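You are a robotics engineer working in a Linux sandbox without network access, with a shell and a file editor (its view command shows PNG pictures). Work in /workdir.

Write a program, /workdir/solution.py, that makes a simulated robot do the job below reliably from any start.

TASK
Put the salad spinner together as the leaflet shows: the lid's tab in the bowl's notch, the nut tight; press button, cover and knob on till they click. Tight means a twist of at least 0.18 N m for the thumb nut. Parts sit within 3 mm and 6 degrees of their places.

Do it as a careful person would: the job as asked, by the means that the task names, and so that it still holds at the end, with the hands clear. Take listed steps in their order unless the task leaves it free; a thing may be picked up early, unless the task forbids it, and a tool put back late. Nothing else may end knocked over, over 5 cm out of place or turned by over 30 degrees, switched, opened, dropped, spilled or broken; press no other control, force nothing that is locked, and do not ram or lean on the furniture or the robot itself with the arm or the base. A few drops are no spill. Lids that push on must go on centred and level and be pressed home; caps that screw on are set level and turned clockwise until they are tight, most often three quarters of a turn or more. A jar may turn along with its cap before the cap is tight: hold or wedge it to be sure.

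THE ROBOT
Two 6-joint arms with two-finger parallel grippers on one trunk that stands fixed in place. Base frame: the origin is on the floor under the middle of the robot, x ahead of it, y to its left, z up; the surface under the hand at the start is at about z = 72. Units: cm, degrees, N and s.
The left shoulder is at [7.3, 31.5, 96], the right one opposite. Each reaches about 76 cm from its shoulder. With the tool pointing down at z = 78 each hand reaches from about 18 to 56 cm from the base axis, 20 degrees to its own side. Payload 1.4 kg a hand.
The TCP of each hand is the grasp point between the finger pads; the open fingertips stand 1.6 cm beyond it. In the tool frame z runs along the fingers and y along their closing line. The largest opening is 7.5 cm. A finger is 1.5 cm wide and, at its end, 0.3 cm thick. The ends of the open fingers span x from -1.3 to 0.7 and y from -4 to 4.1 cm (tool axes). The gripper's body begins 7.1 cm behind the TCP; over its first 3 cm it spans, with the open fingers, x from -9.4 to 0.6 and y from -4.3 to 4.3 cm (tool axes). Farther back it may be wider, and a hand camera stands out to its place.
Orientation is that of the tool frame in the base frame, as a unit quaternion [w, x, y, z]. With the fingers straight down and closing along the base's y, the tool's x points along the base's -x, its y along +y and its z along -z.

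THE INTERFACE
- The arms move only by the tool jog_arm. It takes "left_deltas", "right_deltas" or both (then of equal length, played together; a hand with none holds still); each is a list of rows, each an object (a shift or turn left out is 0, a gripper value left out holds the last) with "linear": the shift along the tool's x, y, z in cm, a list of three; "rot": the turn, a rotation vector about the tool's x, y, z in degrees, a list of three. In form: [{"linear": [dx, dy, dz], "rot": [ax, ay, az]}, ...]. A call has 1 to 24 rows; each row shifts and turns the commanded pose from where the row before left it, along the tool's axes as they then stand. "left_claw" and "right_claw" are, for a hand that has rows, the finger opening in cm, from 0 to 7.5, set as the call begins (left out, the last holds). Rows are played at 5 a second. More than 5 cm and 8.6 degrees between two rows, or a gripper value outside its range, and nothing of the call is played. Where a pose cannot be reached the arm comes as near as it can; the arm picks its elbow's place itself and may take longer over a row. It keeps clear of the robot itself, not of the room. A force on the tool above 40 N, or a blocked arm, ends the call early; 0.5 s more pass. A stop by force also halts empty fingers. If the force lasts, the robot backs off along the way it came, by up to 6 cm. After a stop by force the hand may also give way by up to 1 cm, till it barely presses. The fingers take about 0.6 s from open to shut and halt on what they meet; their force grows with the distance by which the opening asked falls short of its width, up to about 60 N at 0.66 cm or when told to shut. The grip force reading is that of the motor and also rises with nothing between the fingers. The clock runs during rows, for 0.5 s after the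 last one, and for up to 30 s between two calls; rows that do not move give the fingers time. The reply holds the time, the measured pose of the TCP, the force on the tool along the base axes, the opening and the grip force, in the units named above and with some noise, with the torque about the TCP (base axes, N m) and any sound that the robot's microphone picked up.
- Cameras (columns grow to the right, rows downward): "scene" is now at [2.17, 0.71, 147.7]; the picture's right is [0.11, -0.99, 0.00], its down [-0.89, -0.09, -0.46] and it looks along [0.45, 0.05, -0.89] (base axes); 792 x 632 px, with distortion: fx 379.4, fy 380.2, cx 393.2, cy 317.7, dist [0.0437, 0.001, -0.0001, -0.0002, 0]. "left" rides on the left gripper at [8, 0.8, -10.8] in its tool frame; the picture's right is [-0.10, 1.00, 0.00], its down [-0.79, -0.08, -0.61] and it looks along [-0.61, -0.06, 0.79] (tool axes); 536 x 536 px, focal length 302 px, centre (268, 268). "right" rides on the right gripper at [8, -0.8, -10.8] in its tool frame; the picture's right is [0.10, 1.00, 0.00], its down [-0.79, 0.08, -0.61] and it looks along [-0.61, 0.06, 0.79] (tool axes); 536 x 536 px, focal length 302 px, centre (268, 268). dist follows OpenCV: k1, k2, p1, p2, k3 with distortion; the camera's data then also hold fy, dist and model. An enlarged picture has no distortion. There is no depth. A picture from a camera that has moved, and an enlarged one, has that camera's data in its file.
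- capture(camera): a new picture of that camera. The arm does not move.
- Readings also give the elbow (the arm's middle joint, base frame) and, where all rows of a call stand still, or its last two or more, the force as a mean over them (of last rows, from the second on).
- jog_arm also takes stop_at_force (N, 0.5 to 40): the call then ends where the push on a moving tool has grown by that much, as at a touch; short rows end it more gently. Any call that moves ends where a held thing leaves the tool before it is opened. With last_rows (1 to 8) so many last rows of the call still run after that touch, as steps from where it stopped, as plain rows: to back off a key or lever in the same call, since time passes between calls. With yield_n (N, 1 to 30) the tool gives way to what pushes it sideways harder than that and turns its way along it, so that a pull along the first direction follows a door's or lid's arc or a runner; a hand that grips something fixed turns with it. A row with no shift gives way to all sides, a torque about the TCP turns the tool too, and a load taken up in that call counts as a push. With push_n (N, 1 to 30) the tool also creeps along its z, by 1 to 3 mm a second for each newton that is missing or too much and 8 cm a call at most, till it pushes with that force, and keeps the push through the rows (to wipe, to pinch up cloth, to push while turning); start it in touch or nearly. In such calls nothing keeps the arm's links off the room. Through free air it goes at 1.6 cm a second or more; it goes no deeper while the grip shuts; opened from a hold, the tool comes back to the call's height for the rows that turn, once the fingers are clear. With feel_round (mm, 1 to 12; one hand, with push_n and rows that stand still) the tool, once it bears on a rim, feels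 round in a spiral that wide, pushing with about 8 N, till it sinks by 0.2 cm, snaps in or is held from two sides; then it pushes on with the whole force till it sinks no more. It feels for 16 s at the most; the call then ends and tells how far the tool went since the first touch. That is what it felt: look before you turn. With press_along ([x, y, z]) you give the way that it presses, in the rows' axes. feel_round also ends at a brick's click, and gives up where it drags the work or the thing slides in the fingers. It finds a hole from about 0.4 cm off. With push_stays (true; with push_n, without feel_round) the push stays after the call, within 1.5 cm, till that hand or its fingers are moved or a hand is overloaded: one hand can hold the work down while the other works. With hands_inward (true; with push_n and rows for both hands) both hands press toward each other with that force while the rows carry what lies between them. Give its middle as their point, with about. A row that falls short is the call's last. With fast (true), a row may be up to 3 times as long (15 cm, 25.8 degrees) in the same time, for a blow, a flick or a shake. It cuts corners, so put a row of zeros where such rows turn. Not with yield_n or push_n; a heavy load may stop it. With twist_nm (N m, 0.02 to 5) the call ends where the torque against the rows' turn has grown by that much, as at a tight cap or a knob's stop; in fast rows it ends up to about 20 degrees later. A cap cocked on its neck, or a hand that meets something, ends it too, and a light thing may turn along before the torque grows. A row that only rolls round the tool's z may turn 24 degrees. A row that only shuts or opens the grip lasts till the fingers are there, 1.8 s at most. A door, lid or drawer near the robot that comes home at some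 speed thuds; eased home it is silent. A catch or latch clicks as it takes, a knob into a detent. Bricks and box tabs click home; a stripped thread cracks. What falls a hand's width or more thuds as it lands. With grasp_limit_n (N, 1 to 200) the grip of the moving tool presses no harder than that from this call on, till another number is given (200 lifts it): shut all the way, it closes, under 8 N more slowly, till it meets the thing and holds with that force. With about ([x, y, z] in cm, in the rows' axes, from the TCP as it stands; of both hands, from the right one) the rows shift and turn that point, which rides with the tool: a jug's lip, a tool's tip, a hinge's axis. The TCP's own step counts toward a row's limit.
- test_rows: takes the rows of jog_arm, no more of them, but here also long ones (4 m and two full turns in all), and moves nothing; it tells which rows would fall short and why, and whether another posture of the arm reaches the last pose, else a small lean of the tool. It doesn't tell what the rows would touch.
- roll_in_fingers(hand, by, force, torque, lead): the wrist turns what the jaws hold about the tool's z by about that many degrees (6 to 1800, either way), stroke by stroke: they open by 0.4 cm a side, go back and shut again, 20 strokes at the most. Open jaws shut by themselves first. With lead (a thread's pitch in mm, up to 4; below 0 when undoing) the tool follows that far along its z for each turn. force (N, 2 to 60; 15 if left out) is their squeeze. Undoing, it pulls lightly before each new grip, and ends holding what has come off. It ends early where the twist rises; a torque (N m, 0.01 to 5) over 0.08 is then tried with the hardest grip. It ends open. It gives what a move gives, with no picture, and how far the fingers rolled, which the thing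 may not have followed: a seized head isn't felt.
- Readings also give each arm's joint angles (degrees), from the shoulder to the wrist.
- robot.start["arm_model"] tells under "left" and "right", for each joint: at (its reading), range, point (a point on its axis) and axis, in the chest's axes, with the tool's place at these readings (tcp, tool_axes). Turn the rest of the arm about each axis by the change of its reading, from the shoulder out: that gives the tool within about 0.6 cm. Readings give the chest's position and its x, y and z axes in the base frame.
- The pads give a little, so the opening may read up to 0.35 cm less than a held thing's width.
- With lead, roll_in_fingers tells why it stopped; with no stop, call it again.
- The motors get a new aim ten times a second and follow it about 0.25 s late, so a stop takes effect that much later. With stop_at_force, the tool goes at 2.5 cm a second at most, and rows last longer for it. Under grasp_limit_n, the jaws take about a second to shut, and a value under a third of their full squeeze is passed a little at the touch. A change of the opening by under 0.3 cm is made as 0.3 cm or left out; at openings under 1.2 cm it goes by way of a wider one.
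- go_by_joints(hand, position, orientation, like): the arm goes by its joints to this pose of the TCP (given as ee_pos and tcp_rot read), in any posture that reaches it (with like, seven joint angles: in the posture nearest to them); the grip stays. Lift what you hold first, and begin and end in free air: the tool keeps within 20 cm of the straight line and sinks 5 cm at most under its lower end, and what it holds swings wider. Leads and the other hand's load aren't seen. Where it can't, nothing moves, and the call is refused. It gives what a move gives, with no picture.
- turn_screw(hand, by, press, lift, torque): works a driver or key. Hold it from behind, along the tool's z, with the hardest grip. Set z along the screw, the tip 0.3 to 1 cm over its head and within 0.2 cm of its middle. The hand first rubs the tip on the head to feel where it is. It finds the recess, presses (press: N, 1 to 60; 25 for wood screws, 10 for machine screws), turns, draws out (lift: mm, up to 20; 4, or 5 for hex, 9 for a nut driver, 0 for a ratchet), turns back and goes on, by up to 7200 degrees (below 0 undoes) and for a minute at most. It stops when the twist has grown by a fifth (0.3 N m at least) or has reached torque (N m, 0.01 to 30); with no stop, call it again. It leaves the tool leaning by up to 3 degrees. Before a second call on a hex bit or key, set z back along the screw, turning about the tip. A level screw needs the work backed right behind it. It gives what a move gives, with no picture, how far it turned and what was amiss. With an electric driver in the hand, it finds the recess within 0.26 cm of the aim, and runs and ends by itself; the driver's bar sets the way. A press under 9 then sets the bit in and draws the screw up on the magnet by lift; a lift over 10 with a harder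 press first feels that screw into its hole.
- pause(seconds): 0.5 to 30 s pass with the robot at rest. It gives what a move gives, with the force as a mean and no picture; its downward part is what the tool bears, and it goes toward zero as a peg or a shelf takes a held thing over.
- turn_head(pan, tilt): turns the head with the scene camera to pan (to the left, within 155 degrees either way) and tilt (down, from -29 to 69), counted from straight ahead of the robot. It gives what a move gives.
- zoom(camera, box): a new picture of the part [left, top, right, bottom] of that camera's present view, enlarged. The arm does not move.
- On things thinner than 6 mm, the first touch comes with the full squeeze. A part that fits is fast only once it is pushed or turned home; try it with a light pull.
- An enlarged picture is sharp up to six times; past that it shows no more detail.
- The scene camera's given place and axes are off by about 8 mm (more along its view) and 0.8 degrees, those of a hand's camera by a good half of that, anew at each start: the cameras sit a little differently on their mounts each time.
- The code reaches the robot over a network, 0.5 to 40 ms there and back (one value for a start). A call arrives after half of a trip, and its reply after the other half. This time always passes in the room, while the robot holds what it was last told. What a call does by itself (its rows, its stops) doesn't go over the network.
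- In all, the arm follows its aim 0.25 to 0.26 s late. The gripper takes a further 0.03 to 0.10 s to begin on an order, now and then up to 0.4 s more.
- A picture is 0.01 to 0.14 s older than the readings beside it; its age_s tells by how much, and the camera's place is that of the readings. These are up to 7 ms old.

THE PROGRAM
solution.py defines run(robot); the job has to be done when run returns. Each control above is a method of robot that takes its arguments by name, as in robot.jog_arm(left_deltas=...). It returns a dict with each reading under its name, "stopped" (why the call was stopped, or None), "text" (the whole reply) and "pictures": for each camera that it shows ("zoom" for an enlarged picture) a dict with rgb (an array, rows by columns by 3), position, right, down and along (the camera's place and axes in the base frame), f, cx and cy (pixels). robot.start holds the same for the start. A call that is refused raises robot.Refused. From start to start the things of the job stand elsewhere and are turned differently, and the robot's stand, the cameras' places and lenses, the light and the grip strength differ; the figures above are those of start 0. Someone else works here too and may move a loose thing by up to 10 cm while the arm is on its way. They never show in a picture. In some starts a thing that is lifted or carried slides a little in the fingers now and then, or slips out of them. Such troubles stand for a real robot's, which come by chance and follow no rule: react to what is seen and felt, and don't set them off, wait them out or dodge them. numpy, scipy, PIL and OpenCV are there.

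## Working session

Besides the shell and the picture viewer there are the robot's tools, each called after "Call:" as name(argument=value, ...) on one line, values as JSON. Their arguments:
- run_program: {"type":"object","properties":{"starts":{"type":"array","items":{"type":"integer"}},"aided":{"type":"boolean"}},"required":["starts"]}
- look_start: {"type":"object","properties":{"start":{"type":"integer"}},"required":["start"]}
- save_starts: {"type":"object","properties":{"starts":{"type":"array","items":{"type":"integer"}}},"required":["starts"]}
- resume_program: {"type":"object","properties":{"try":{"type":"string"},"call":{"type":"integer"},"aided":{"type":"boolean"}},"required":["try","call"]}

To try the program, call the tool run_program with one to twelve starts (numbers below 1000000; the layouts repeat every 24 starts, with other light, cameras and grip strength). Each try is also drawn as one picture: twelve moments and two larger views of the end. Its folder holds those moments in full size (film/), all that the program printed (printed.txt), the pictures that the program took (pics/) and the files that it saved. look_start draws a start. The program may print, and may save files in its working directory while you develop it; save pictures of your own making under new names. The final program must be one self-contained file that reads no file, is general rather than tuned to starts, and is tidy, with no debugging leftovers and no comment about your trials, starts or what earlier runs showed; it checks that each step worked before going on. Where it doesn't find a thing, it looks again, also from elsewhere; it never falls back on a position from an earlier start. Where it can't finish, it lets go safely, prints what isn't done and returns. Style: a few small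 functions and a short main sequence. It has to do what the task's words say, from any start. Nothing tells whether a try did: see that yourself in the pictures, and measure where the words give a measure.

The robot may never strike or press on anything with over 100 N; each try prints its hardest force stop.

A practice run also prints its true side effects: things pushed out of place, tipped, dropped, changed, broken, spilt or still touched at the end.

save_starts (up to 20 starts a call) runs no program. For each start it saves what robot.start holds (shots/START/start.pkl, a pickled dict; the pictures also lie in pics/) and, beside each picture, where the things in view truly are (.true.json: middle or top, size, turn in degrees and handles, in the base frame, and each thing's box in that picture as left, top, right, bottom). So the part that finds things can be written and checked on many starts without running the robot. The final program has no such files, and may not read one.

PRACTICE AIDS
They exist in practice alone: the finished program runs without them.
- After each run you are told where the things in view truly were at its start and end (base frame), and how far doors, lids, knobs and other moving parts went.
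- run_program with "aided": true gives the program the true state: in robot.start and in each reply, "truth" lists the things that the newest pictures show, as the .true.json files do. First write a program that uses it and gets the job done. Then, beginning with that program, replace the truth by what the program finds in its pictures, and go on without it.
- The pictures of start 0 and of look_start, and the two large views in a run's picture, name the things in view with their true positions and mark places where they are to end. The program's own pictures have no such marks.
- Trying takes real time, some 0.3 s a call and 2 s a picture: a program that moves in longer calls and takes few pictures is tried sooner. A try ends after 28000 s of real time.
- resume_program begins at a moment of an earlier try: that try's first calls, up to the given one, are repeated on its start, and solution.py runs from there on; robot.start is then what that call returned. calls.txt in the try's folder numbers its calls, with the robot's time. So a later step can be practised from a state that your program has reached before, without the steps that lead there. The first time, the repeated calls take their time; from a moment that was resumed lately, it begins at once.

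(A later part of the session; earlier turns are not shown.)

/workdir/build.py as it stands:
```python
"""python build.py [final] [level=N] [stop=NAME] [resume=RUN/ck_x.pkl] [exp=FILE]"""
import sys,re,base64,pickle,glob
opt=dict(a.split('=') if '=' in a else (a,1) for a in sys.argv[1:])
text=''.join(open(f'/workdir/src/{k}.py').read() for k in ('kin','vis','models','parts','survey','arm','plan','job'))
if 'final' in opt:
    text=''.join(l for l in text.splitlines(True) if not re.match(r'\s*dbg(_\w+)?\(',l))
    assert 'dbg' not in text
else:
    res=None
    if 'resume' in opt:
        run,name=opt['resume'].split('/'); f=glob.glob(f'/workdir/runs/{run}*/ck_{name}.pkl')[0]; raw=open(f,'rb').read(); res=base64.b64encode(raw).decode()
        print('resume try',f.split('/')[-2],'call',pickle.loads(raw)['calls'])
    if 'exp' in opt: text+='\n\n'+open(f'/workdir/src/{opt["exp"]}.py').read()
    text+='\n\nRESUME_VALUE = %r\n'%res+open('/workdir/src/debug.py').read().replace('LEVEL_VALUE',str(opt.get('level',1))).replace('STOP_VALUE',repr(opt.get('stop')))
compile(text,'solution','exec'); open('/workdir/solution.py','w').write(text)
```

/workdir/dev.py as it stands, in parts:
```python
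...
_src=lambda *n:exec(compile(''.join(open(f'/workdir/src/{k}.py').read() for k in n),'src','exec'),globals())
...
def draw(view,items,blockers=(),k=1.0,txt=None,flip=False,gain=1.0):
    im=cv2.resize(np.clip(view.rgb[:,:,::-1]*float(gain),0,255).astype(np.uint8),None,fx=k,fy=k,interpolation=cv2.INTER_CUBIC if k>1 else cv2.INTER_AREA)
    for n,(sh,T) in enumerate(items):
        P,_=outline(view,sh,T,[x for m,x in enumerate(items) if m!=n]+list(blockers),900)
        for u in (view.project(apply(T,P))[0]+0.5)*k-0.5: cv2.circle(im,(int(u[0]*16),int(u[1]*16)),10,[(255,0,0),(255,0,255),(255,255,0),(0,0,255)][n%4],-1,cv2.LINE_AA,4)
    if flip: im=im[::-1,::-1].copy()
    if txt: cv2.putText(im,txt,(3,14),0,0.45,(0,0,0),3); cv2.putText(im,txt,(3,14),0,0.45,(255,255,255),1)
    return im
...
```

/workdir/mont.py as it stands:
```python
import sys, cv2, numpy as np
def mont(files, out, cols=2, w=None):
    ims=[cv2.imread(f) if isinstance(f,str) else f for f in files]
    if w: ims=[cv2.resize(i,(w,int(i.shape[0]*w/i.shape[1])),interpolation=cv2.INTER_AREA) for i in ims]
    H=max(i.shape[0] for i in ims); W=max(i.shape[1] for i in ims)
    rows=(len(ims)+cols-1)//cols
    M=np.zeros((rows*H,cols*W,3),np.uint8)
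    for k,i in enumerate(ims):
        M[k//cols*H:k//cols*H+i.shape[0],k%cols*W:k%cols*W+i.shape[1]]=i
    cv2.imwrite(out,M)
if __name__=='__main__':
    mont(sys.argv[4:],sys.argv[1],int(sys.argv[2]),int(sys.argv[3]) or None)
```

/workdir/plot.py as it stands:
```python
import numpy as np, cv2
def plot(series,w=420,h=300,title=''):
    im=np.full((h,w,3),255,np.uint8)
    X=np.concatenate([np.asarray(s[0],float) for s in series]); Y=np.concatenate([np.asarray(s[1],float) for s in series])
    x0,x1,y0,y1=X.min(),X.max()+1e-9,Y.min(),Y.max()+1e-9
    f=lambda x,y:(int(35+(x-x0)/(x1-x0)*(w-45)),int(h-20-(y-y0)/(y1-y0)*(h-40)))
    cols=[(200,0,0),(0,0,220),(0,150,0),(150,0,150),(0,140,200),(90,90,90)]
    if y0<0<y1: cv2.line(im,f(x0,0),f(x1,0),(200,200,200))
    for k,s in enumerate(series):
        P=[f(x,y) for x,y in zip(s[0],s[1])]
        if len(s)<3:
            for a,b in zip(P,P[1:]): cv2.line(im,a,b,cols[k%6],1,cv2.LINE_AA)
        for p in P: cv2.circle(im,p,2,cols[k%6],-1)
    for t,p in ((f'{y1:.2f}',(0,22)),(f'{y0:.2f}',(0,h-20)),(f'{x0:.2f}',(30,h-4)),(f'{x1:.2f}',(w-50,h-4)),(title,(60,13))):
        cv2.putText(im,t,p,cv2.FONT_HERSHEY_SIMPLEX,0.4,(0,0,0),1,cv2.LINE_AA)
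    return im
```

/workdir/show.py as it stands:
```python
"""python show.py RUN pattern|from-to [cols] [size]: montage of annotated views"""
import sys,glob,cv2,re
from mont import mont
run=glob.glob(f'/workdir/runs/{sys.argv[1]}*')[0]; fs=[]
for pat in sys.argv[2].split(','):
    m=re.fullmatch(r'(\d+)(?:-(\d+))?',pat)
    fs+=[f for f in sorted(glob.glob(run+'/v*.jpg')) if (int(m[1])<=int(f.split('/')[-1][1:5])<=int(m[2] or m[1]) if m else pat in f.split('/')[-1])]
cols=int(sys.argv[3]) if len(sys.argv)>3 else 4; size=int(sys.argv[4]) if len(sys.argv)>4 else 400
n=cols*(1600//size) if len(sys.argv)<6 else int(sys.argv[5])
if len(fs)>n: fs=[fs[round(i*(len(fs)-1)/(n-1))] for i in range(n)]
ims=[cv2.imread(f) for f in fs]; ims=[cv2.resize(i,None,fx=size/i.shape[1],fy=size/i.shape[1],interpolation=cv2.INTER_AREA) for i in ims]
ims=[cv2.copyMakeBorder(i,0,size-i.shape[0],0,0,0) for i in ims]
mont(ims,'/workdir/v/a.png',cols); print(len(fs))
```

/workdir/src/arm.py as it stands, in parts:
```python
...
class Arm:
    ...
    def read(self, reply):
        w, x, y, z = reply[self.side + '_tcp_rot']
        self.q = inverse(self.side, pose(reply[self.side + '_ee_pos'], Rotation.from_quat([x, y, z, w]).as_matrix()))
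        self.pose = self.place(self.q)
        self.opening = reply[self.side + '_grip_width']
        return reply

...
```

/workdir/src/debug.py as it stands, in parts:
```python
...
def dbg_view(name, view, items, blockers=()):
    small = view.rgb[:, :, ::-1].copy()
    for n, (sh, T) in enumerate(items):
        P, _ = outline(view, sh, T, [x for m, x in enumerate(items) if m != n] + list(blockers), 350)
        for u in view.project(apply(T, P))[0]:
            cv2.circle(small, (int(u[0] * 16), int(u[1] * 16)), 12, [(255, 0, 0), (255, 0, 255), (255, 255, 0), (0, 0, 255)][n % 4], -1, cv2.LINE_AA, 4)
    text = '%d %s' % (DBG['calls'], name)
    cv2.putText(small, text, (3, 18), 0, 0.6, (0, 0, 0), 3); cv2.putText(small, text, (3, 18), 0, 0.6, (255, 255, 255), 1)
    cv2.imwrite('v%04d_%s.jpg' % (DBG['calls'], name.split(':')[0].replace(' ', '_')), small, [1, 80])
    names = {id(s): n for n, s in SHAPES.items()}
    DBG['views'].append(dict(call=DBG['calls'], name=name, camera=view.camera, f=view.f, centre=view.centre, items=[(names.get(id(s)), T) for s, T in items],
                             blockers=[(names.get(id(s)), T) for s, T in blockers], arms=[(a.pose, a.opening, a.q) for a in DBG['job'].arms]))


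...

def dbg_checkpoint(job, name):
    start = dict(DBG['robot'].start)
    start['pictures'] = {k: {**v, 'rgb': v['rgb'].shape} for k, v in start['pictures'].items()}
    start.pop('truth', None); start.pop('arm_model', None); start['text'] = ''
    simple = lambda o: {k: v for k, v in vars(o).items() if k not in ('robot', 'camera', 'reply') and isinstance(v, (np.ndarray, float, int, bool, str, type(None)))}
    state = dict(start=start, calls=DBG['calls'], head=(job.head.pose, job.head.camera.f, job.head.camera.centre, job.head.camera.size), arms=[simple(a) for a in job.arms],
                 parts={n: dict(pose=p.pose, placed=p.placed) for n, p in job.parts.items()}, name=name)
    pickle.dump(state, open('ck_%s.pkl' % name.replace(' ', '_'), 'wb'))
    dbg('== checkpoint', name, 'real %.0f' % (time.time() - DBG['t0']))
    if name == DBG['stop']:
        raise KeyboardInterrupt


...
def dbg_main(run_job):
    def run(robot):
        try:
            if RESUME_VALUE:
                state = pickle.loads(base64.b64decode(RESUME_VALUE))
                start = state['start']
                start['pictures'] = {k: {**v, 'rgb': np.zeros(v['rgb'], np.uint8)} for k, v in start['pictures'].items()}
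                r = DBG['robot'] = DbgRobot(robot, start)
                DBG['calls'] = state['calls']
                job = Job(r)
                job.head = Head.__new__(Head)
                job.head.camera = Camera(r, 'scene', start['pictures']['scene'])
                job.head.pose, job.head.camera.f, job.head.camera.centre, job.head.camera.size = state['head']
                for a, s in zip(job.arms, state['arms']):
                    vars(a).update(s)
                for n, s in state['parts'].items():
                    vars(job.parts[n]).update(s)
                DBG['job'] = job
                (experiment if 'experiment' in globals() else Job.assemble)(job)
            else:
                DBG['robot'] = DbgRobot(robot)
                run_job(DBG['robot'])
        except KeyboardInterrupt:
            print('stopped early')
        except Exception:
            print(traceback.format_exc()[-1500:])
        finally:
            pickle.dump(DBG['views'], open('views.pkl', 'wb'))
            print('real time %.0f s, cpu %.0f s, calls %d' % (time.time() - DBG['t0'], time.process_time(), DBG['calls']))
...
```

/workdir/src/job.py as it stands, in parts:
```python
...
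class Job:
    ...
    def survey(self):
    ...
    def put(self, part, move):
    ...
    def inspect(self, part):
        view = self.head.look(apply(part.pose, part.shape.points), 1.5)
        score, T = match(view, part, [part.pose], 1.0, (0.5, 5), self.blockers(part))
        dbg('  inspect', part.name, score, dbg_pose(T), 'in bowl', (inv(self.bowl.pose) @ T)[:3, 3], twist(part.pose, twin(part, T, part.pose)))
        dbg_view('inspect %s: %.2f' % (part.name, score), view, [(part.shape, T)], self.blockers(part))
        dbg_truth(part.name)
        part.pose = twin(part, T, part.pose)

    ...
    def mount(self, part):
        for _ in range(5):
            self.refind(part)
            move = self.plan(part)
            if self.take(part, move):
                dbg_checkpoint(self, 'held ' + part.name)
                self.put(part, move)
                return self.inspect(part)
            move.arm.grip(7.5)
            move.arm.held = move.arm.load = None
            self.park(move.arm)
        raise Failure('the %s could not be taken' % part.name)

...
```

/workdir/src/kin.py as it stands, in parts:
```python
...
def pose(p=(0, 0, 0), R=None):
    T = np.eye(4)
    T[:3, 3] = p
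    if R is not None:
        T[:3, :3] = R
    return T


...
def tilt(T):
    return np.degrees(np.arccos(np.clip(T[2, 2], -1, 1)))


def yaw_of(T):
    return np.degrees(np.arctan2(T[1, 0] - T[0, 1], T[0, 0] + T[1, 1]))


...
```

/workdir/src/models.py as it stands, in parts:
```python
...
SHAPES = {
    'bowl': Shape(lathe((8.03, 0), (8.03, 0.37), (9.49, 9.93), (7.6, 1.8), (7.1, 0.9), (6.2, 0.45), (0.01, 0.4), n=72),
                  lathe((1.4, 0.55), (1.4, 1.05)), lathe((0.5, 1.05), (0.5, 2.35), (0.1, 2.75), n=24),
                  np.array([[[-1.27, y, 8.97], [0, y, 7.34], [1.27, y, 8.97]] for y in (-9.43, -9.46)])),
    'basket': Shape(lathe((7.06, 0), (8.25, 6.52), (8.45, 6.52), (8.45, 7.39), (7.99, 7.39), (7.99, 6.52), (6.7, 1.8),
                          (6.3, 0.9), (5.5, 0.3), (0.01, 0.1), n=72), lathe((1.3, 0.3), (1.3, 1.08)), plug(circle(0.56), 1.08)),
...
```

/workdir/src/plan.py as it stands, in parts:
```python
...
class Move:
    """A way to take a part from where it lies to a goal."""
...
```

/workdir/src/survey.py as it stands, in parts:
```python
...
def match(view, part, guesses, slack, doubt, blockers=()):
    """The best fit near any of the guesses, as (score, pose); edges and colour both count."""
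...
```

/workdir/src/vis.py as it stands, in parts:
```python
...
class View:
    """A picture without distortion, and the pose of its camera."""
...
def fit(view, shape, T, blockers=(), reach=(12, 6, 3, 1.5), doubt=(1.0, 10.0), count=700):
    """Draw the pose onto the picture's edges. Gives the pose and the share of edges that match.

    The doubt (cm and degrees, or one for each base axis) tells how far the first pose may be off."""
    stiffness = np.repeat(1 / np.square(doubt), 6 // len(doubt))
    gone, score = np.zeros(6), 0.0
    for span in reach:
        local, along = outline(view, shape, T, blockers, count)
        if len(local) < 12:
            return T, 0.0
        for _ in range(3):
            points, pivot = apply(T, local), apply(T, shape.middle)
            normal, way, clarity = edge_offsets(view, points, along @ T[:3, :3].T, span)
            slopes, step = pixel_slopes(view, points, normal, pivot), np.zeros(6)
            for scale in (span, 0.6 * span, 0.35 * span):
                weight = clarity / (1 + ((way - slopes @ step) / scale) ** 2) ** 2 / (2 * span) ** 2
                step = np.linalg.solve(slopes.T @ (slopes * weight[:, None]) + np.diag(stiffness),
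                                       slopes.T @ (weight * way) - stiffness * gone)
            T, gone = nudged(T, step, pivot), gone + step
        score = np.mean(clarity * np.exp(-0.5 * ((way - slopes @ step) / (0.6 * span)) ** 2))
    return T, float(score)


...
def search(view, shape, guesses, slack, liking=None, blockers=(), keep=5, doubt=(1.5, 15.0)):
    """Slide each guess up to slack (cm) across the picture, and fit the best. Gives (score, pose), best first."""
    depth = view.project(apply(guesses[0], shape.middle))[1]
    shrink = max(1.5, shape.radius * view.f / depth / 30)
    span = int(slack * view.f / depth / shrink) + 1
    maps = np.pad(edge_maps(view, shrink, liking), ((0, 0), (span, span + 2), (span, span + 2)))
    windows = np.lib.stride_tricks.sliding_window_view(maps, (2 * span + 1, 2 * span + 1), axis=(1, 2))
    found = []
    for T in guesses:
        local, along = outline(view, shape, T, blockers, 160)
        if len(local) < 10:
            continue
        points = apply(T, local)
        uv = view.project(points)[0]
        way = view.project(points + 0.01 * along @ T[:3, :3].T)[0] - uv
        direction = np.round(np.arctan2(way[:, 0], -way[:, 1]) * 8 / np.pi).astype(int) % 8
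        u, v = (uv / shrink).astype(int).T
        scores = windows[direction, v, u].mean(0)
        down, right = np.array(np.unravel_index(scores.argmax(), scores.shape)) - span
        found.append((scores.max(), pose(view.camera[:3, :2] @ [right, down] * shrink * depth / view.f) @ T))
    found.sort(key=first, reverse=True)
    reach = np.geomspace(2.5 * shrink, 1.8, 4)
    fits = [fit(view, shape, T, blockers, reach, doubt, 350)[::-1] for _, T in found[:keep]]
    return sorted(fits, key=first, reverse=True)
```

Call:
resume_program(try="013_start1", call=49, aided=true)

```text
start 1: the program ran to its end; ended at 85 s after 22 calls; force stops 0; side effects: sp basket is still touched; picture: runs/015_start1/film.png
truly, at the start (base frame, cm): spinner basket middle [55.0, -19.8, 76.5], turned -90.0 degrees; drive plate middle [61.4, -40.7, 75.2], turned 12.0 degrees; spinner lid middle [56.0, 27.3, 76.0], turned -91.0 degrees; bearing bush middle [40.0, 21.3, 73.5], turned 5.0 degrees; small gear middle [39.4, 28.9, 73.6], turned 3.0 degrees; large gear middle [37.4, 36.5, 74.6], turned 102.0 degrees; crank arm middle [38.7, -26.1, 74.1], turned 97.0 degrees; brake button middle [40.1, 47.1, 74.0], turned 83.0 degrees; gear cover middle [35.4, -2.0, 73.6], turned -58.0 degrees; thumb nut middle [36.6, -39.2, 73.5], turned 119.0 degrees; left drying board middle [51.8, 32.4, 72.4], turned -91.0 degrees; spinner bowl middle [55.0, 3.0, 76.9], turned -90.0 degrees; right drying board middle [50.6, -29.8, 72.4], turned -90.0 degrees
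truly, at the end (base frame, cm): spinner basket middle [55.2, 2.7, 88.3], turned -56.0 degrees; drive plate middle [61.4, -40.7, 75.2], turned 12.0 degrees; spinner lid middle [56.0, 27.3, 76.0], turned -91.0 degrees; bearing bush middle [40.0, 21.3, 73.5], turned 5.0 degrees; small gear middle [39.4, 28.9, 73.6], turned 3.0 degrees; large gear middle [37.4, 36.5, 74.6], turned 102.0 degrees; crank arm middle [38.7, -26.1, 74.1], turned 97.0 degrees; brake button middle [40.1, 47.1, 74.0], turned 83.0 degrees; gear cover middle [35.4, -2.0, 73.6], turned -58.0 degrees; crank knob middle [63.5, 40.7, 74.0], turned 8.0 degrees; spinner bowl middle [55.0, 3.0, 76.9], turned -90.0 degrees; salad spinner leaflet middle [84.4, 7.7, 85.3], turned -91.0 degrees; right drying board middle [50.6, -29.8, 72.4], turned -90.0 degrees; left drying board middle [51.8, 32.4, 72.4], turned -91.0 degrees
Traceback (most recent call last):
  File "solution.py", line 1234, in run
    (experiment if 'experiment' in globals() else Job.assemble)(job)
    ~~~~~~~~~~~~~~~~~~~~~~~~~~~~~~~~~~~~~~~~~~~~~~~~~~~~~~~~~~~^^^^^
  File "solution.py", line 1128, in assemble
    self.mount(part)
    ~~~~~~~~~~^^^^^^
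  File "solution.py", line 1118, in mount
    self.put(part, move)
    ~~~~~~~~^^^^^^^^^^^^
  File "solution.py", line 1081, in put
    self.watch(arm)
    ~~~~~~~~~~^^^^^
  File "solution.py", line 1047, in watch
    T = twin(part, T, guess)
  File "solution.py", line 875, in twin
    spin = -yaw_of(inv(like) @ T)
                   ~~~~~~~~~~^~~
ValueError: matmul: Input operand 1 does not have enough dimensions (has 0, gufunc core with signature (n?,k),(k,m?)->(n?,m?) requires 1)

real time 32 s, cpu 6 s, calls 71
```

```bash
cd /workdir && python - <<'E'
import re
s=open('src/vis.py').read()
s=s.replace("Gives the pose and the share of edges that match.","Gives the share of edges that match, and the pose.").replace("return T, 0.0","return 0.0, T").replace("return T, float(score)","return float(score), T").replace("doubt, 350)[::-1]","doubt, 350)")
open('src/vis.py','w').write(s)
s=open('src/survey.py').read(); s=s.replace(")[::-1]",")"); open('src/survey.py','w').write(s)
E
grep -n "::-1" src/survey.py src/job.py; cat runs/015_start1/log.txt | grep -v step; python build.py stop=lid resume=015/held_basket level=2 exp=exp_put; cat > src/exp_put.py <<'E'
E
```

```text
  50    0   refind basket 0.90 (54.53 -19.84 72.82 t0.0 y0.7)
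  50    0   plan basket right cost 0.01 q [  1.87  36.57  11.4  -82.96   0.72  -3.78] [ 24.88  56.94 -26.58 -65.21   4.4    1.32] grip [-0.66 -8.22  7.74]
  52   59   sight basket 0.48 (53.23 -19.37 71.34 t5.5 y1.2) [-1.3   0.48 -1.48  2.87  4.74  0.  ]
  55   65   refind basket 0.22 (51.36 -17.33 72.71 t3.3 y1.3)
  57   65   find basket [ 49.5 -21.3  76. ] 0.90 (47.74 -20.75 72.81 t0.0 y-2.3)
  57   65   plan basket right cost 0.02 q [  1.46  24.15  32.12 -91.2   -0.79  -5.91] [ 24.88  56.94 -26.58 -65.21   4.4    1.32] grip [-0.66 -8.22  7.74]
  59   70   sight basket 0.88 (47.64 -20.91 72.34 t0.5 y-1.5) [-0.1  -0.16 -0.47 -0.4   0.35 -0.  ]
  61   71   sight basket 0.78 (47.66 -21.18 72.36 t0.7 y-0.7) [ 0.02 -0.27  0.02 -0.09  0.11 -0.  ]
  63   73   sight basket 0.66 (47.65 -21.13 72.37 t0.8 y-3.0) [-0.01  0.05  0.01 -0.08  0.03  0.  ]
  66   76   at grip True [ 0.02 -0.05 -0.06 -0.   -0.24 -0.09]
  67   78   gripped 0.51 want 0.46 [-0.24 -0.27 -0.18 -0.78  0.26  0.15]
  69   80   load basket 0.52 moved [ 0.48 -0.35  0.13  3.74  0.49 -2.63] opening 0.48
  69   80 == checkpoint held basket real 27
resume try 015_start1 call 69Traceback (most recent call last):
  File "/workdir/build.py", line 13, in <module>
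    if 'exp' in opt: text+='\n\n'+open(f'/workdir/src/{opt["exp"]}.py').read()
                                  ~~~~^^^^^^^^^^^^^^^^^^^^^^^^^^^^^^^^^
FileNotFoundError: [Errno 2] No such file or directory: '/workdir/src/exp_put.py'
```

```bash
cd /workdir && python - <<'E'
s=open('src/debug.py').read()
s=s.replace("def dbg_checkpoint(job, name):","def dbg_checkpoint(job, name, move=None):")
s=s.replace("name=name)\n    pickle","name=name,\n                 move=move and (move.arm.load.name, move.arm.side, move.grip, move.width, move.goal))\n    pickle")
s=s.replace("""                (experiment if""","""                job.move = None
                if state.get('move'):
                    n, side, grip, width, goal = state['move']
                    arm = job.arms[side == 'right']
                    arm.load, job.move = job.parts[n], Move(0, arm, grip, width, goal)
                    if 'experiment' not in globals():
                        job.put(arm.load, job.move)
                        job.inspect(job.parts[n])
                        dbg_checkpoint(job, n)
                (experiment if""")
s=s.replace("print(traceback.format_exc()[-1500:])","print(traceback.format_exc()[-500:])")
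open('src/debug.py','w').write(s)
s=open('src/job.py').read()
s=s.replace("'held ' + part.name)","'held ' + part.name, move)")
open('src/job.py','w').write(s)
E
python build.py stop=lid resume=013/survey level=2
```

```text
resume try 013_start1 call 49
```

Call:
resume_program(try="013_start1", call=49, aided=true)

```text
start 1: the program ran to its end; ended at 254 s after 179 calls; force stops 0; side effects: none; picture: runs/016_start1/film.png
truly, at the start (base frame, cm): spinner basket middle [55.0, -19.8, 76.5], turned -90.0 degrees; drive plate middle [61.4, -40.7, 75.2], turned 12.0 degrees; spinner lid middle [56.0, 27.3, 76.0], turned -91.0 degrees; bearing bush middle [40.0, 21.3, 73.5], turned 5.0 degrees; small gear middle [39.4, 28.9, 73.6], turned 3.0 degrees; large gear middle [37.4, 36.5, 74.6], turned 102.0 degrees; crank arm middle [38.7, -26.1, 74.1], turned 97.0 degrees; brake button middle [40.1, 47.1, 74.0], turned 83.0 degrees; gear cover middle [35.4, -2.0, 73.6], turned -58.0 degrees; thumb nut middle [36.6, -39.2, 73.5], turned 119.0 degrees; left drying board middle [51.8, 32.4, 72.4], turned -91.0 degrees; spinner bowl middle [55.0, 3.0, 76.9], turned -90.0 degrees; right drying board middle [50.6, -29.8, 72.4], turned -90.0 degrees
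truly, at the end (base frame, cm): spinner basket middle [55.0, 2.6, 76.6], turned -61.0 degrees; drive plate middle [55.0, 2.7, 82.1], turned 10.0 degrees; spinner lid middle [54.7, 2.6, 84.4], turned -89.0 degrees; bearing bush middle [40.0, 21.3, 73.5], turned 5.0 degrees; small gear middle [39.4, 28.9, 73.6], turned 3.0 degrees; large gear middle [37.4, 36.5, 74.6], turned 102.0 degrees; crank arm middle [38.7, -26.1, 74.1], turned 97.0 degrees; brake button middle [40.1, 47.1, 74.0], turned 83.0 degrees; gear cover middle [35.4, -2.0, 73.6], turned -58.0 degrees; thumb nut middle [36.6, -39.2, 73.5], turned 119.0 degrees; crank knob middle [63.6, 40.3, 74.0], turned -68.0 degrees
stopped early
real time 195 s, cpu 24 s, calls 228
```

```bash
cd /workdir && cat runs/016_start1/log.txt | grep -v step | cut -c1-170 | sed -n '8,200p'; python show.py 016 inspect,load 3 520
```

```text
  61   72   sight basket 0.77 (47.64 -21.14 72.37 t0.7 y0.1) [ 0.04 -0.27 -0.   -0.22  0.01  0.  ]
  63   74   sight basket 0.68 (47.60 -21.09 72.37 t0.8 y-0.4) [-0.04  0.05  0.    0.04  0.14 -0.  ]
  64   76   at grip True [-0.08 -0.06 -0.02 -0.24 -0.09 -0.12]
  65   78   gripped 0.52 want 0.46 [-0.18 -0.14 -0.11 -0.41  0.13  0.07]
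  67   79   load basket 0.66 moved [ 0.14 -0.32  0.38  2.9   0.04 -2.04] opening 0.49
  67   79 == checkpoint held basket real 27
  69   84   watch basket 0.88 (54.29 2.48 84.88 t1.0 y29.6) [ 0.01 -0.04  0.04 -0.11 -0.41  0.01]
  71   86   watch basket 0.86 (54.40 2.64 83.12 t0.9 y29.5) [-0.13  0.12  0.04 -0.13 -0.06  0.  ]
  71   86   align [-0.01  0.32 -0.26  0.82  0.25  0.53]
  73   87   watch basket 0.87 (54.47 2.67 82.93 t0.9 y29.6) [ 0.06 -0.03 -0.02  0.01 -0.01  0.  ]
  73   87   align [-0.07  0.29 -0.07  0.84  0.28  0.43]
  75   89   watch basket 0.84 (54.32 2.90 75.57 t0.4 y29.9) [-0.06  0.02 -0.   -0.1  -0.07  0.  ]
  75   89   align [ 0.07  0.06 -0.01  0.38 -0.    0.1 ]
  77   91   watch basket 0.82 (54.54 2.92 74.42 t0.2 y29.8) [-0.04 -0.02  0.02 -0.01  0.03  0.  ]
  77   91   down [-0.15  0.04 -1.36 -0.17  0.08  0.19]
  82  101   inspect basket 0.79 (54.56 2.61 72.92 t0.0 y29.9) in bowl [0.35 0.16 0.91] [ 0.16 -0.35 -0.14  0.02 -0.03  0.  ]
  82  101    TRUTH spinner basket [55.1, 2.7, 76.6] 0 -59.00
  82  101 == checkpoint basket real 49
  83  101   refind drive plate 0.80 (60.95 -40.75 73.81 t0.0 y12.4)
  83  101   plan drive plate right cost 0.03 q [-10.77  56.91 -14.41 -76.74  -2.41  -8.61] [ 33.57  55.78 -29.58 -60.8   -0.09  -6.16] grip [-0.57  0.33  2.29]
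  85  106   sight drive plate 0.74 (60.70 -40.99 73.88 t0.7 y11.2) [-0.25 -0.23  0.07 -0.74  0.04 -1.19]
  87  108   sight drive plate 0.73 (60.74 -40.89 73.88 t0.8 y11.1) [ 0.04  0.09  0.   -0.1  -0.14 -0.11]
  90  111   sight drive plate 0.73 (60.73 -40.95 73.88 t0.8 y11.1) [-0.01 -0.05  0.    0.03 -0.03  0.05]
  94  116   at grip True [ 0.04 -0.07  0.07 -0.45 -0.48 -0.14]
  95  118   gripped 1.50 want 1.54 [ 0.1   0.01  0.14 -0.3  -0.87 -0.07]
  97  119   load drive plate 0.75 moved [ -0.08  -0.03  -0.03 -25.23   0.06 -37.2 ] opening 1.50
  97  119 == checkpoint held drive plate real 63
  99  125   watch drive plate 0.61 (52.35 1.72 82.73 t4.9 y61.9) [-0.01 -0.1   0.02  0.27  0.4   1.21]
 101  127   watch drive plate 0.61 (52.72 1.74 82.63 t4.6 y60.3) [-0.07 -0.04 -0.    0.17  1.17 -0.07]
 101  127   align [ 1.67  1.22  1.03  1.92 -4.2  -0.25]
 105  130   watch drive plate 0.61 (54.03 2.72 83.06 t1.3 y60.7) [-0.1   0.09 -0.08 -0.05  0.17  0.11]
 105  130   align [ 0.36  0.24  0.6  -0.1  -1.31 -0.68]
 109  132   watch drive plate 0.60 (54.25 2.82 83.20 t0.8 y60.2) [-0.03 -0.02 -0.01 -0.09  0.06 -0.02]
 109  132   align [ 0.14  0.14  0.46 -0.41 -0.69 -0.2 ]
 113  136   watch drive plate 0.60 (53.94 2.68 82.47 t1.7 y60.4) [-0.    0.09  0.    0.05  0.03 -0.08]
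 113  136   align [ 0.45  0.28  1.19  0.09 -1.65 -0.41]
 117  139   watch drive plate 0.60 (53.97 2.50 83.08 t1.4 y60.3) [ 0.01 -0.06  0.04 -0.07 -0.19  0.01]
 117  139   align [ 0.43  0.46  0.58  0.36 -1.38 -0.25]
 121  142   watch drive plate 0.61 (54.19 2.81 83.22 t1.0 y60.4) [-0.06  0.05 -0.02  0.18  0.1   0.07]
 121  142   align [ 0.21  0.14  0.44 -0.43 -0.88 -0.37]
 125  145   watch drive plate 0.61 (54.24 2.79 83.26 t0.9 y60.4) [-0.   -0.03 -0.06 -0.23  0.08  0.03]
 125  145   align [ 0.16  0.17  0.4  -0.43 -0.82 -0.36]
 129  148   watch drive plate 0.59 (54.37 2.83 83.40 t0.6 y60.3) [ 0.06 -0.07 -0.03  0.08 -0.08  0.  ]
 129  148   align [ 0.03  0.13  0.26 -0.49 -0.37 -0.25]
 134  152   watch drive plate 0.54 (54.34 2.64 81.64 t1.2 y60.2) [ 0.12 -0.18  0.34 -0.31 -1.58  0.22]
 134  152   align [ 0.06  0.32  0.51  0.87  0.84 -0.15]
 138  155   watch drive plate 0.55 (54.20 3.10 81.92 t1.7 y60.1) [-0.25  0.19 -0.12  0.37 -0.79 -0.05]
 138  155   align [ 0.19 -0.14  0.24 -1.13  1.27 -0.11]
 142  158   watch drive plate 0.53 (54.24 2.79 82.29 t1.7 y60.5) [ 0.13  0.03  0.15  0.15 -0.31 -0.1 ]
 142  158   align [ 0.15  0.17 -0.13 -0.27  1.64 -0.42]
 146  162   watch drive plate 0.58 (54.10 2.61 81.43 t0.7 y60.4) [ 0.03 -0.12  0.05  0.3   0.33 -0.03]
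 146  162   align [ 0.3   0.35  0.73  0.18  0.72 -0.38]
 150  165   watch drive plate 0.53 (54.71 3.24 82.21 t3.0 y60.8) [ 0.05  0.05 -0.3   0.03 -0.23  0.2 ]
 150  165   align [-0.32 -0.28 -0.05 -1.76  2.45 -0.72]
 154  168   watch drive plate 0.53 (54.40 2.89 82.32 t1.9 y60.7) [ 0.03 -0.01  0.09  0.21  0.02  0.14]
 154  168   align [-0.    0.07 -0.16 -0.94  1.68 -0.64]
 158  172   watch drive plate 0.55 (54.44 3.19 81.98 t2.7 y61.6) [-0.06  0.1  -0.06  0.08 -0.7   0.35]
 158  172   align [-0.04 -0.23  0.18 -1.86  2.   -1.61]
 162  175   watch drive plate 0.55 (54.58 3.12 81.73 t3.3 y60.8) [ 0.04 -0.08 -0.11 -0.39 -0.48 -0.28]
 162  175   align [-0.19 -0.16  0.43 -1.45  2.99 -0.76]
 167  180   watch drive plate 0.54 (54.07 2.43 80.96 t0.8 y59.8) [0.22 0.18 0.25 0.27 0.09 0.28]
 167  180   down [ 0.32  0.53 -0.2  -0.19  0.77  0.23]
 172  190   inspect drive plate 0.79 (54.41 2.57 80.73 t0.1 y100.3) in bowl [0.39 0.02 8.72] [ 0.02 -0.39 -0.03  0.07  0.02 40.3 ]
 172  190    TRUTH drive plate [55.0, 2.6, 82.1] 0 10.00
 172  190 == checkpoint drive plate real 132
 173  190   refind lid 0.86 (55.54 27.23 73.93 t0.0 y-90.8)
 173  190   plan lid left cost 0.15 q [ -6.18  43.62   8.31 -86.13  -4.76  -9.5 ] [-34.22  52.1  -28.85 -56.3   11.65  14.4 ] grip [ 3.28 -0.64  3.29]
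 175  197   sight lid 0.83 (55.58 27.19 73.68 t0.4 y-91.4) [ 0.04 -0.04 -0.25  0.42  0.13 -0.55]
 177  199   sight lid 0.81 (55.61 27.32 73.62 t0.5 y-91.2) [ 0.03  0.13 -0.05  0.06  0.02  0.13]
 180  203   sight lid 0.82 (55.61 27.31 73.60 t0.5 y-91.1) [-0.   -0.01 -0.02 -0.07  0.04  0.12]
 184  209   at grip True [ 0.01 -0.04  0.08 -0.31  0.08 -0.45]
 185  211   gripped 0.68 want 0.76 [ 0.03 -0.04  0.13 -0.09  0.04 -0.38]
 187  212   load lid 0.79 moved [-0.09  0.04 -0.06 -0.06 -0.21  0.04] opening 0.68
 187  212 == checkpoint held lid real 153
 189  218   watch lid 0.70 (53.83 3.01 87.84 t1.3 y-90.4) [ 0.11  0.06 -0.06  0.06  0.08  0.4 ]
 191  219   watch lid 0.69 (54.05 3.12 85.93 t1.4 y-89.9) [-0.04 -0.1   0.11 -0.05 -0.08 -0.12]
 191  219   align [ 0.34 -0.16  0.48 -0.22 -1.36 -0.04]
 195  222   watch lid 0.68 (54.30 3.12 86.12 t0.8 y-89.7) [ 0.02  0.1  -0.08  0.03  0.03  0.13]
 195  222   align [ 0.1  -0.16  0.29 -0.24 -0.77 -0.3 ]
 199  225   watch lid 0.70 (54.43 2.95 86.20 t0.5 y-90.2) [ 0.03  0.02 -0.1   0.08  0.07  0.1 ]
 199  225   align [-0.03  0.01  0.21  0.03 -0.53  0.18]
 203  228   watch lid 0.69 (54.33 3.01 86.23 t0.7 y-90.2) [-0.07 -0.08 -0.06  0.01  0.08 -0.14]
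 203  228   align [ 0.06 -0.05  0.18 -0.06 -0.7   0.19]
 207  231   watch lid 0.68 (54.40 3.12 86.42 t0.6 y-89.9) [ 0.07  0.08  0.14  0.02 -0.17  0.14]
 207  231   align [-0.   -0.16 -0.01 -0.3  -0.5  -0.02]
 209  233   watch lid 0.55 (54.39 3.05 83.24 t1.6 y-89.8) [ 0.07  0.18  0.09  0.66 -1.82  0.05]
 209  233   align [ 0.01 -0.09  0.47 -0.92  1.31 -0.18]
 213  236   watch lid 0.71 (54.72 2.54 83.66 t1.2 y-90.1) [-0.04 -0.16 -0.11 -0.52  1.74 -0.1 ]
 213  236   align [-0.33  0.42  0.05  1.2   0.28  0.17]
 217  239   watch lid 0.69 (54.30 3.03 83.53 t0.6 y-90.1) [-0.07 -0.04 -0.07 -0.11  0.13 -0.11]
 217  239   align [ 0.1  -0.07  0.17  0.03 -0.61  0.14]
 221  242   watch lid 0.70 (54.40 2.95 83.72 t0.5 y-90.0) [ 0.   -0.02 -0.03 -0.03  0.07 -0.05]
 221  242   align [-0.01  0.01 -0.01  0.29 -0.35  0.01]
 223  244   watch lid 0.57 (54.48 3.01 82.89 t1.2 y-89.8) [0.07 0.22 0.21 0.95 0.27 0.34]
 223  244   down [-0.09 -0.05 -0.58 -1.16 -0.33 -0.15]
 228  254   inspect lid 0.82 (54.33 2.55 82.30 t0.0 y-88.8) in bowl [ 0.41 -0.06 10.29] [-0.06 -0.41 -0.01  0.03  0.01  1.14]
 228  254    TRUTH spinner lid [54.7, 2.6, 84.4] 0 -89.00
 228  254 == checkpoint lid real 195
6
```

View /workdir/v/a.png

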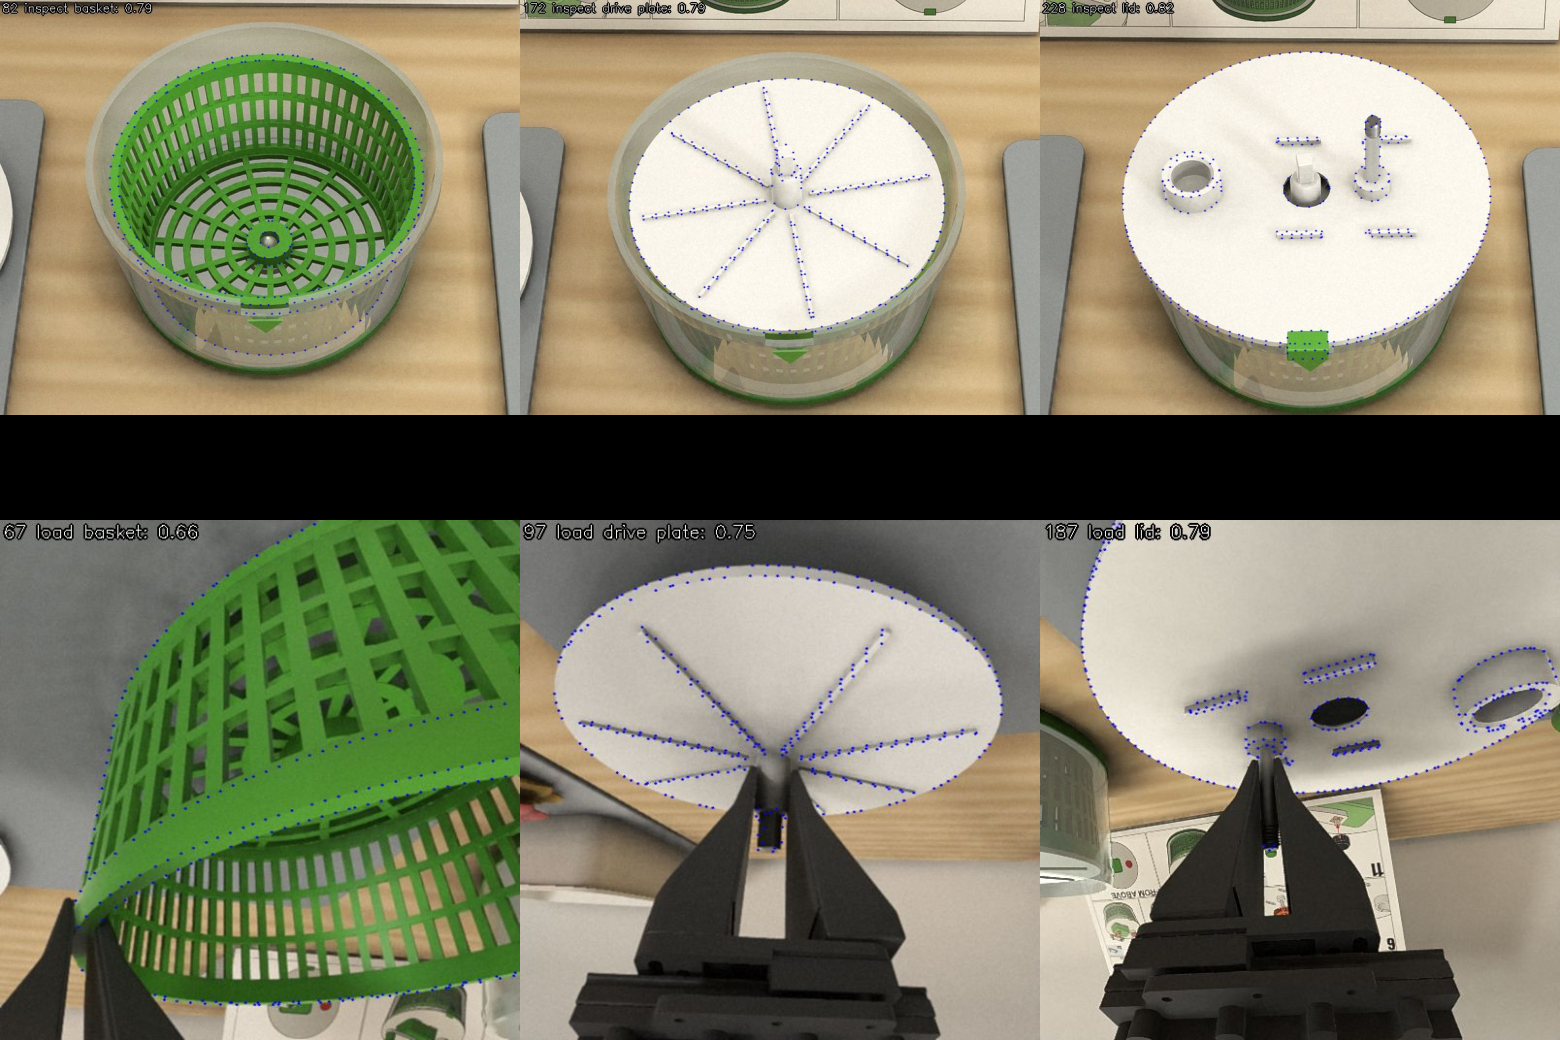

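```bash
cd /workdir && ls runs/016_start1/pics | head -8; ls runs/016_start1/pics | tail -3; head -3 runs/016_start1/calls.txt; sed -n '49,53p' runs/016_start1/calls.txt; tail -2 runs/016_start1/calls.txt; ls runs/013_start1/pics | sed -n '7,12p'; ls runs/013_start1/v* | head -12
```

```text
061_zoom.json
061_zoom.png
064_zoom.json
064_zoom.png
068_zoom.json
068_zoom.png
069_zoom.json
069_zoom.png
258_zoom.png
263_zoom.json
263_zoom.png
1 5.0 s jog_arm
2 7.5 s jog_arm
3 8.6 s turn_head
49 53.1 s jog_arm
50 54.5 s zoom
51 59.0 s jog_arm
52 59.1 s zoom
53 61.5 s jog_arm
227 254.4 s jog_arm
228 254.4 s zoom
005_scene.json
005_scene.png
006_zoom.json
006_zoom.png
007_zoom.json
007_zoom.png
runs/013_start1/v0006_find_basket.jpg
runs/013_start1/v0008_find_drive_plate.jpg
runs/013_start1/v0010_find_lid.jpg
runs/013_start1/v0012_find_bowl.jpg
runs/013_start1/v0014_find_cover.jpg
runs/013_start1/v0016_find_crank.jpg
runs/013_start1/v0017_find_crank.jpg
runs/013_start1/v0019_find_large_gear.jpg
runs/013_start1/v0021_find_knob.jpg
runs/013_start1/v0023_find_button.jpg
runs/013_start1/v0025_find_bush.jpg
runs/013_start1/v0027_find_small_gear.jpg
```

```bash
cd /workdir && cat >> dev.py <<'E'
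def load_run(run):
    """views of a run: dict call -> (View, record)"""
    d=glob.glob(f'/workdir/runs/{run}*')[0]; calls=[int(l.split()[0]) for l in open(d+'/calls.txt') if l.split()[-1]=='zoom']
    pics=sorted(glob.glob(d+'/pics/*_zoom.png'),key=lambda f:int(f.split('/')[-1].split('_')[0])); m=dict(zip(calls[::-1],pics[::-1]))
    recs={r['call']:r for r in pickle.load(open(d+'/views.pkl','rb'))}
    def get(call):
        r=recs[call]; return View(dict(rgb=cv2.imread(m[call])[:,:,::-1],f=r['f'],cx=r['centre'][0]+0.5,cy=r['centre'][1]+0.5),r['camera']),r
    return recs,get
def state(run,name): return pickle.load(open(glob.glob(f'/workdir/runs/{run}*/ck_{name}.pkl')[0],'rb'))
def dp(T): return '(%.2f %.2f %.2f t%.1f y%.1f)' % (*T[:3, 3], tilt(T), yaw_of(T))
_src('models','parts','survey','arm','plan')
E
python - <<'E'
from dev import *
recs,get=load_run('016'); B=state('016','lid')['parts']['bowl']['pose']; print(dp(B)); ims=[]
for c in (69,71,75,77,82,172,228):
    v,r=get(c); s,T=fit(v,SHAPES['bowl'],B,[(SHAPES[n],T) for n,T in r['items']],(12,6,3,1.8),(0.3,0.3)); print(c,s,dp(T))
    if c in (75,77,82): ims.append(draw(v,[(SHAPES['bowl'],B)],k=0.8))
mont(ims,'v/a.png',3)
E
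```

```text
(54.39 2.96 72.01 t0.0 y-90.0)
69 0.8062028674262564 (54.38 2.96 72.04 t0.0 y-90.0)
71 0.856889923043059 (54.38 2.96 72.04 t0.0 y-90.0)
75 0.7825273934493494 (54.40 2.96 72.01 t0.0 y-89.9)
77 0.769284607895454 (54.39 2.95 72.02 t0.0 y-89.9)
82 0.7333924156647146 (54.47 2.68 72.02 t0.0 y-90.0)
172 0.38301099731618293 (54.46 2.93 71.97 t0.0 y-90.0)
228 0.48146626972906925 (54.46 2.70 72.02 t0.0 y-90.0)
```

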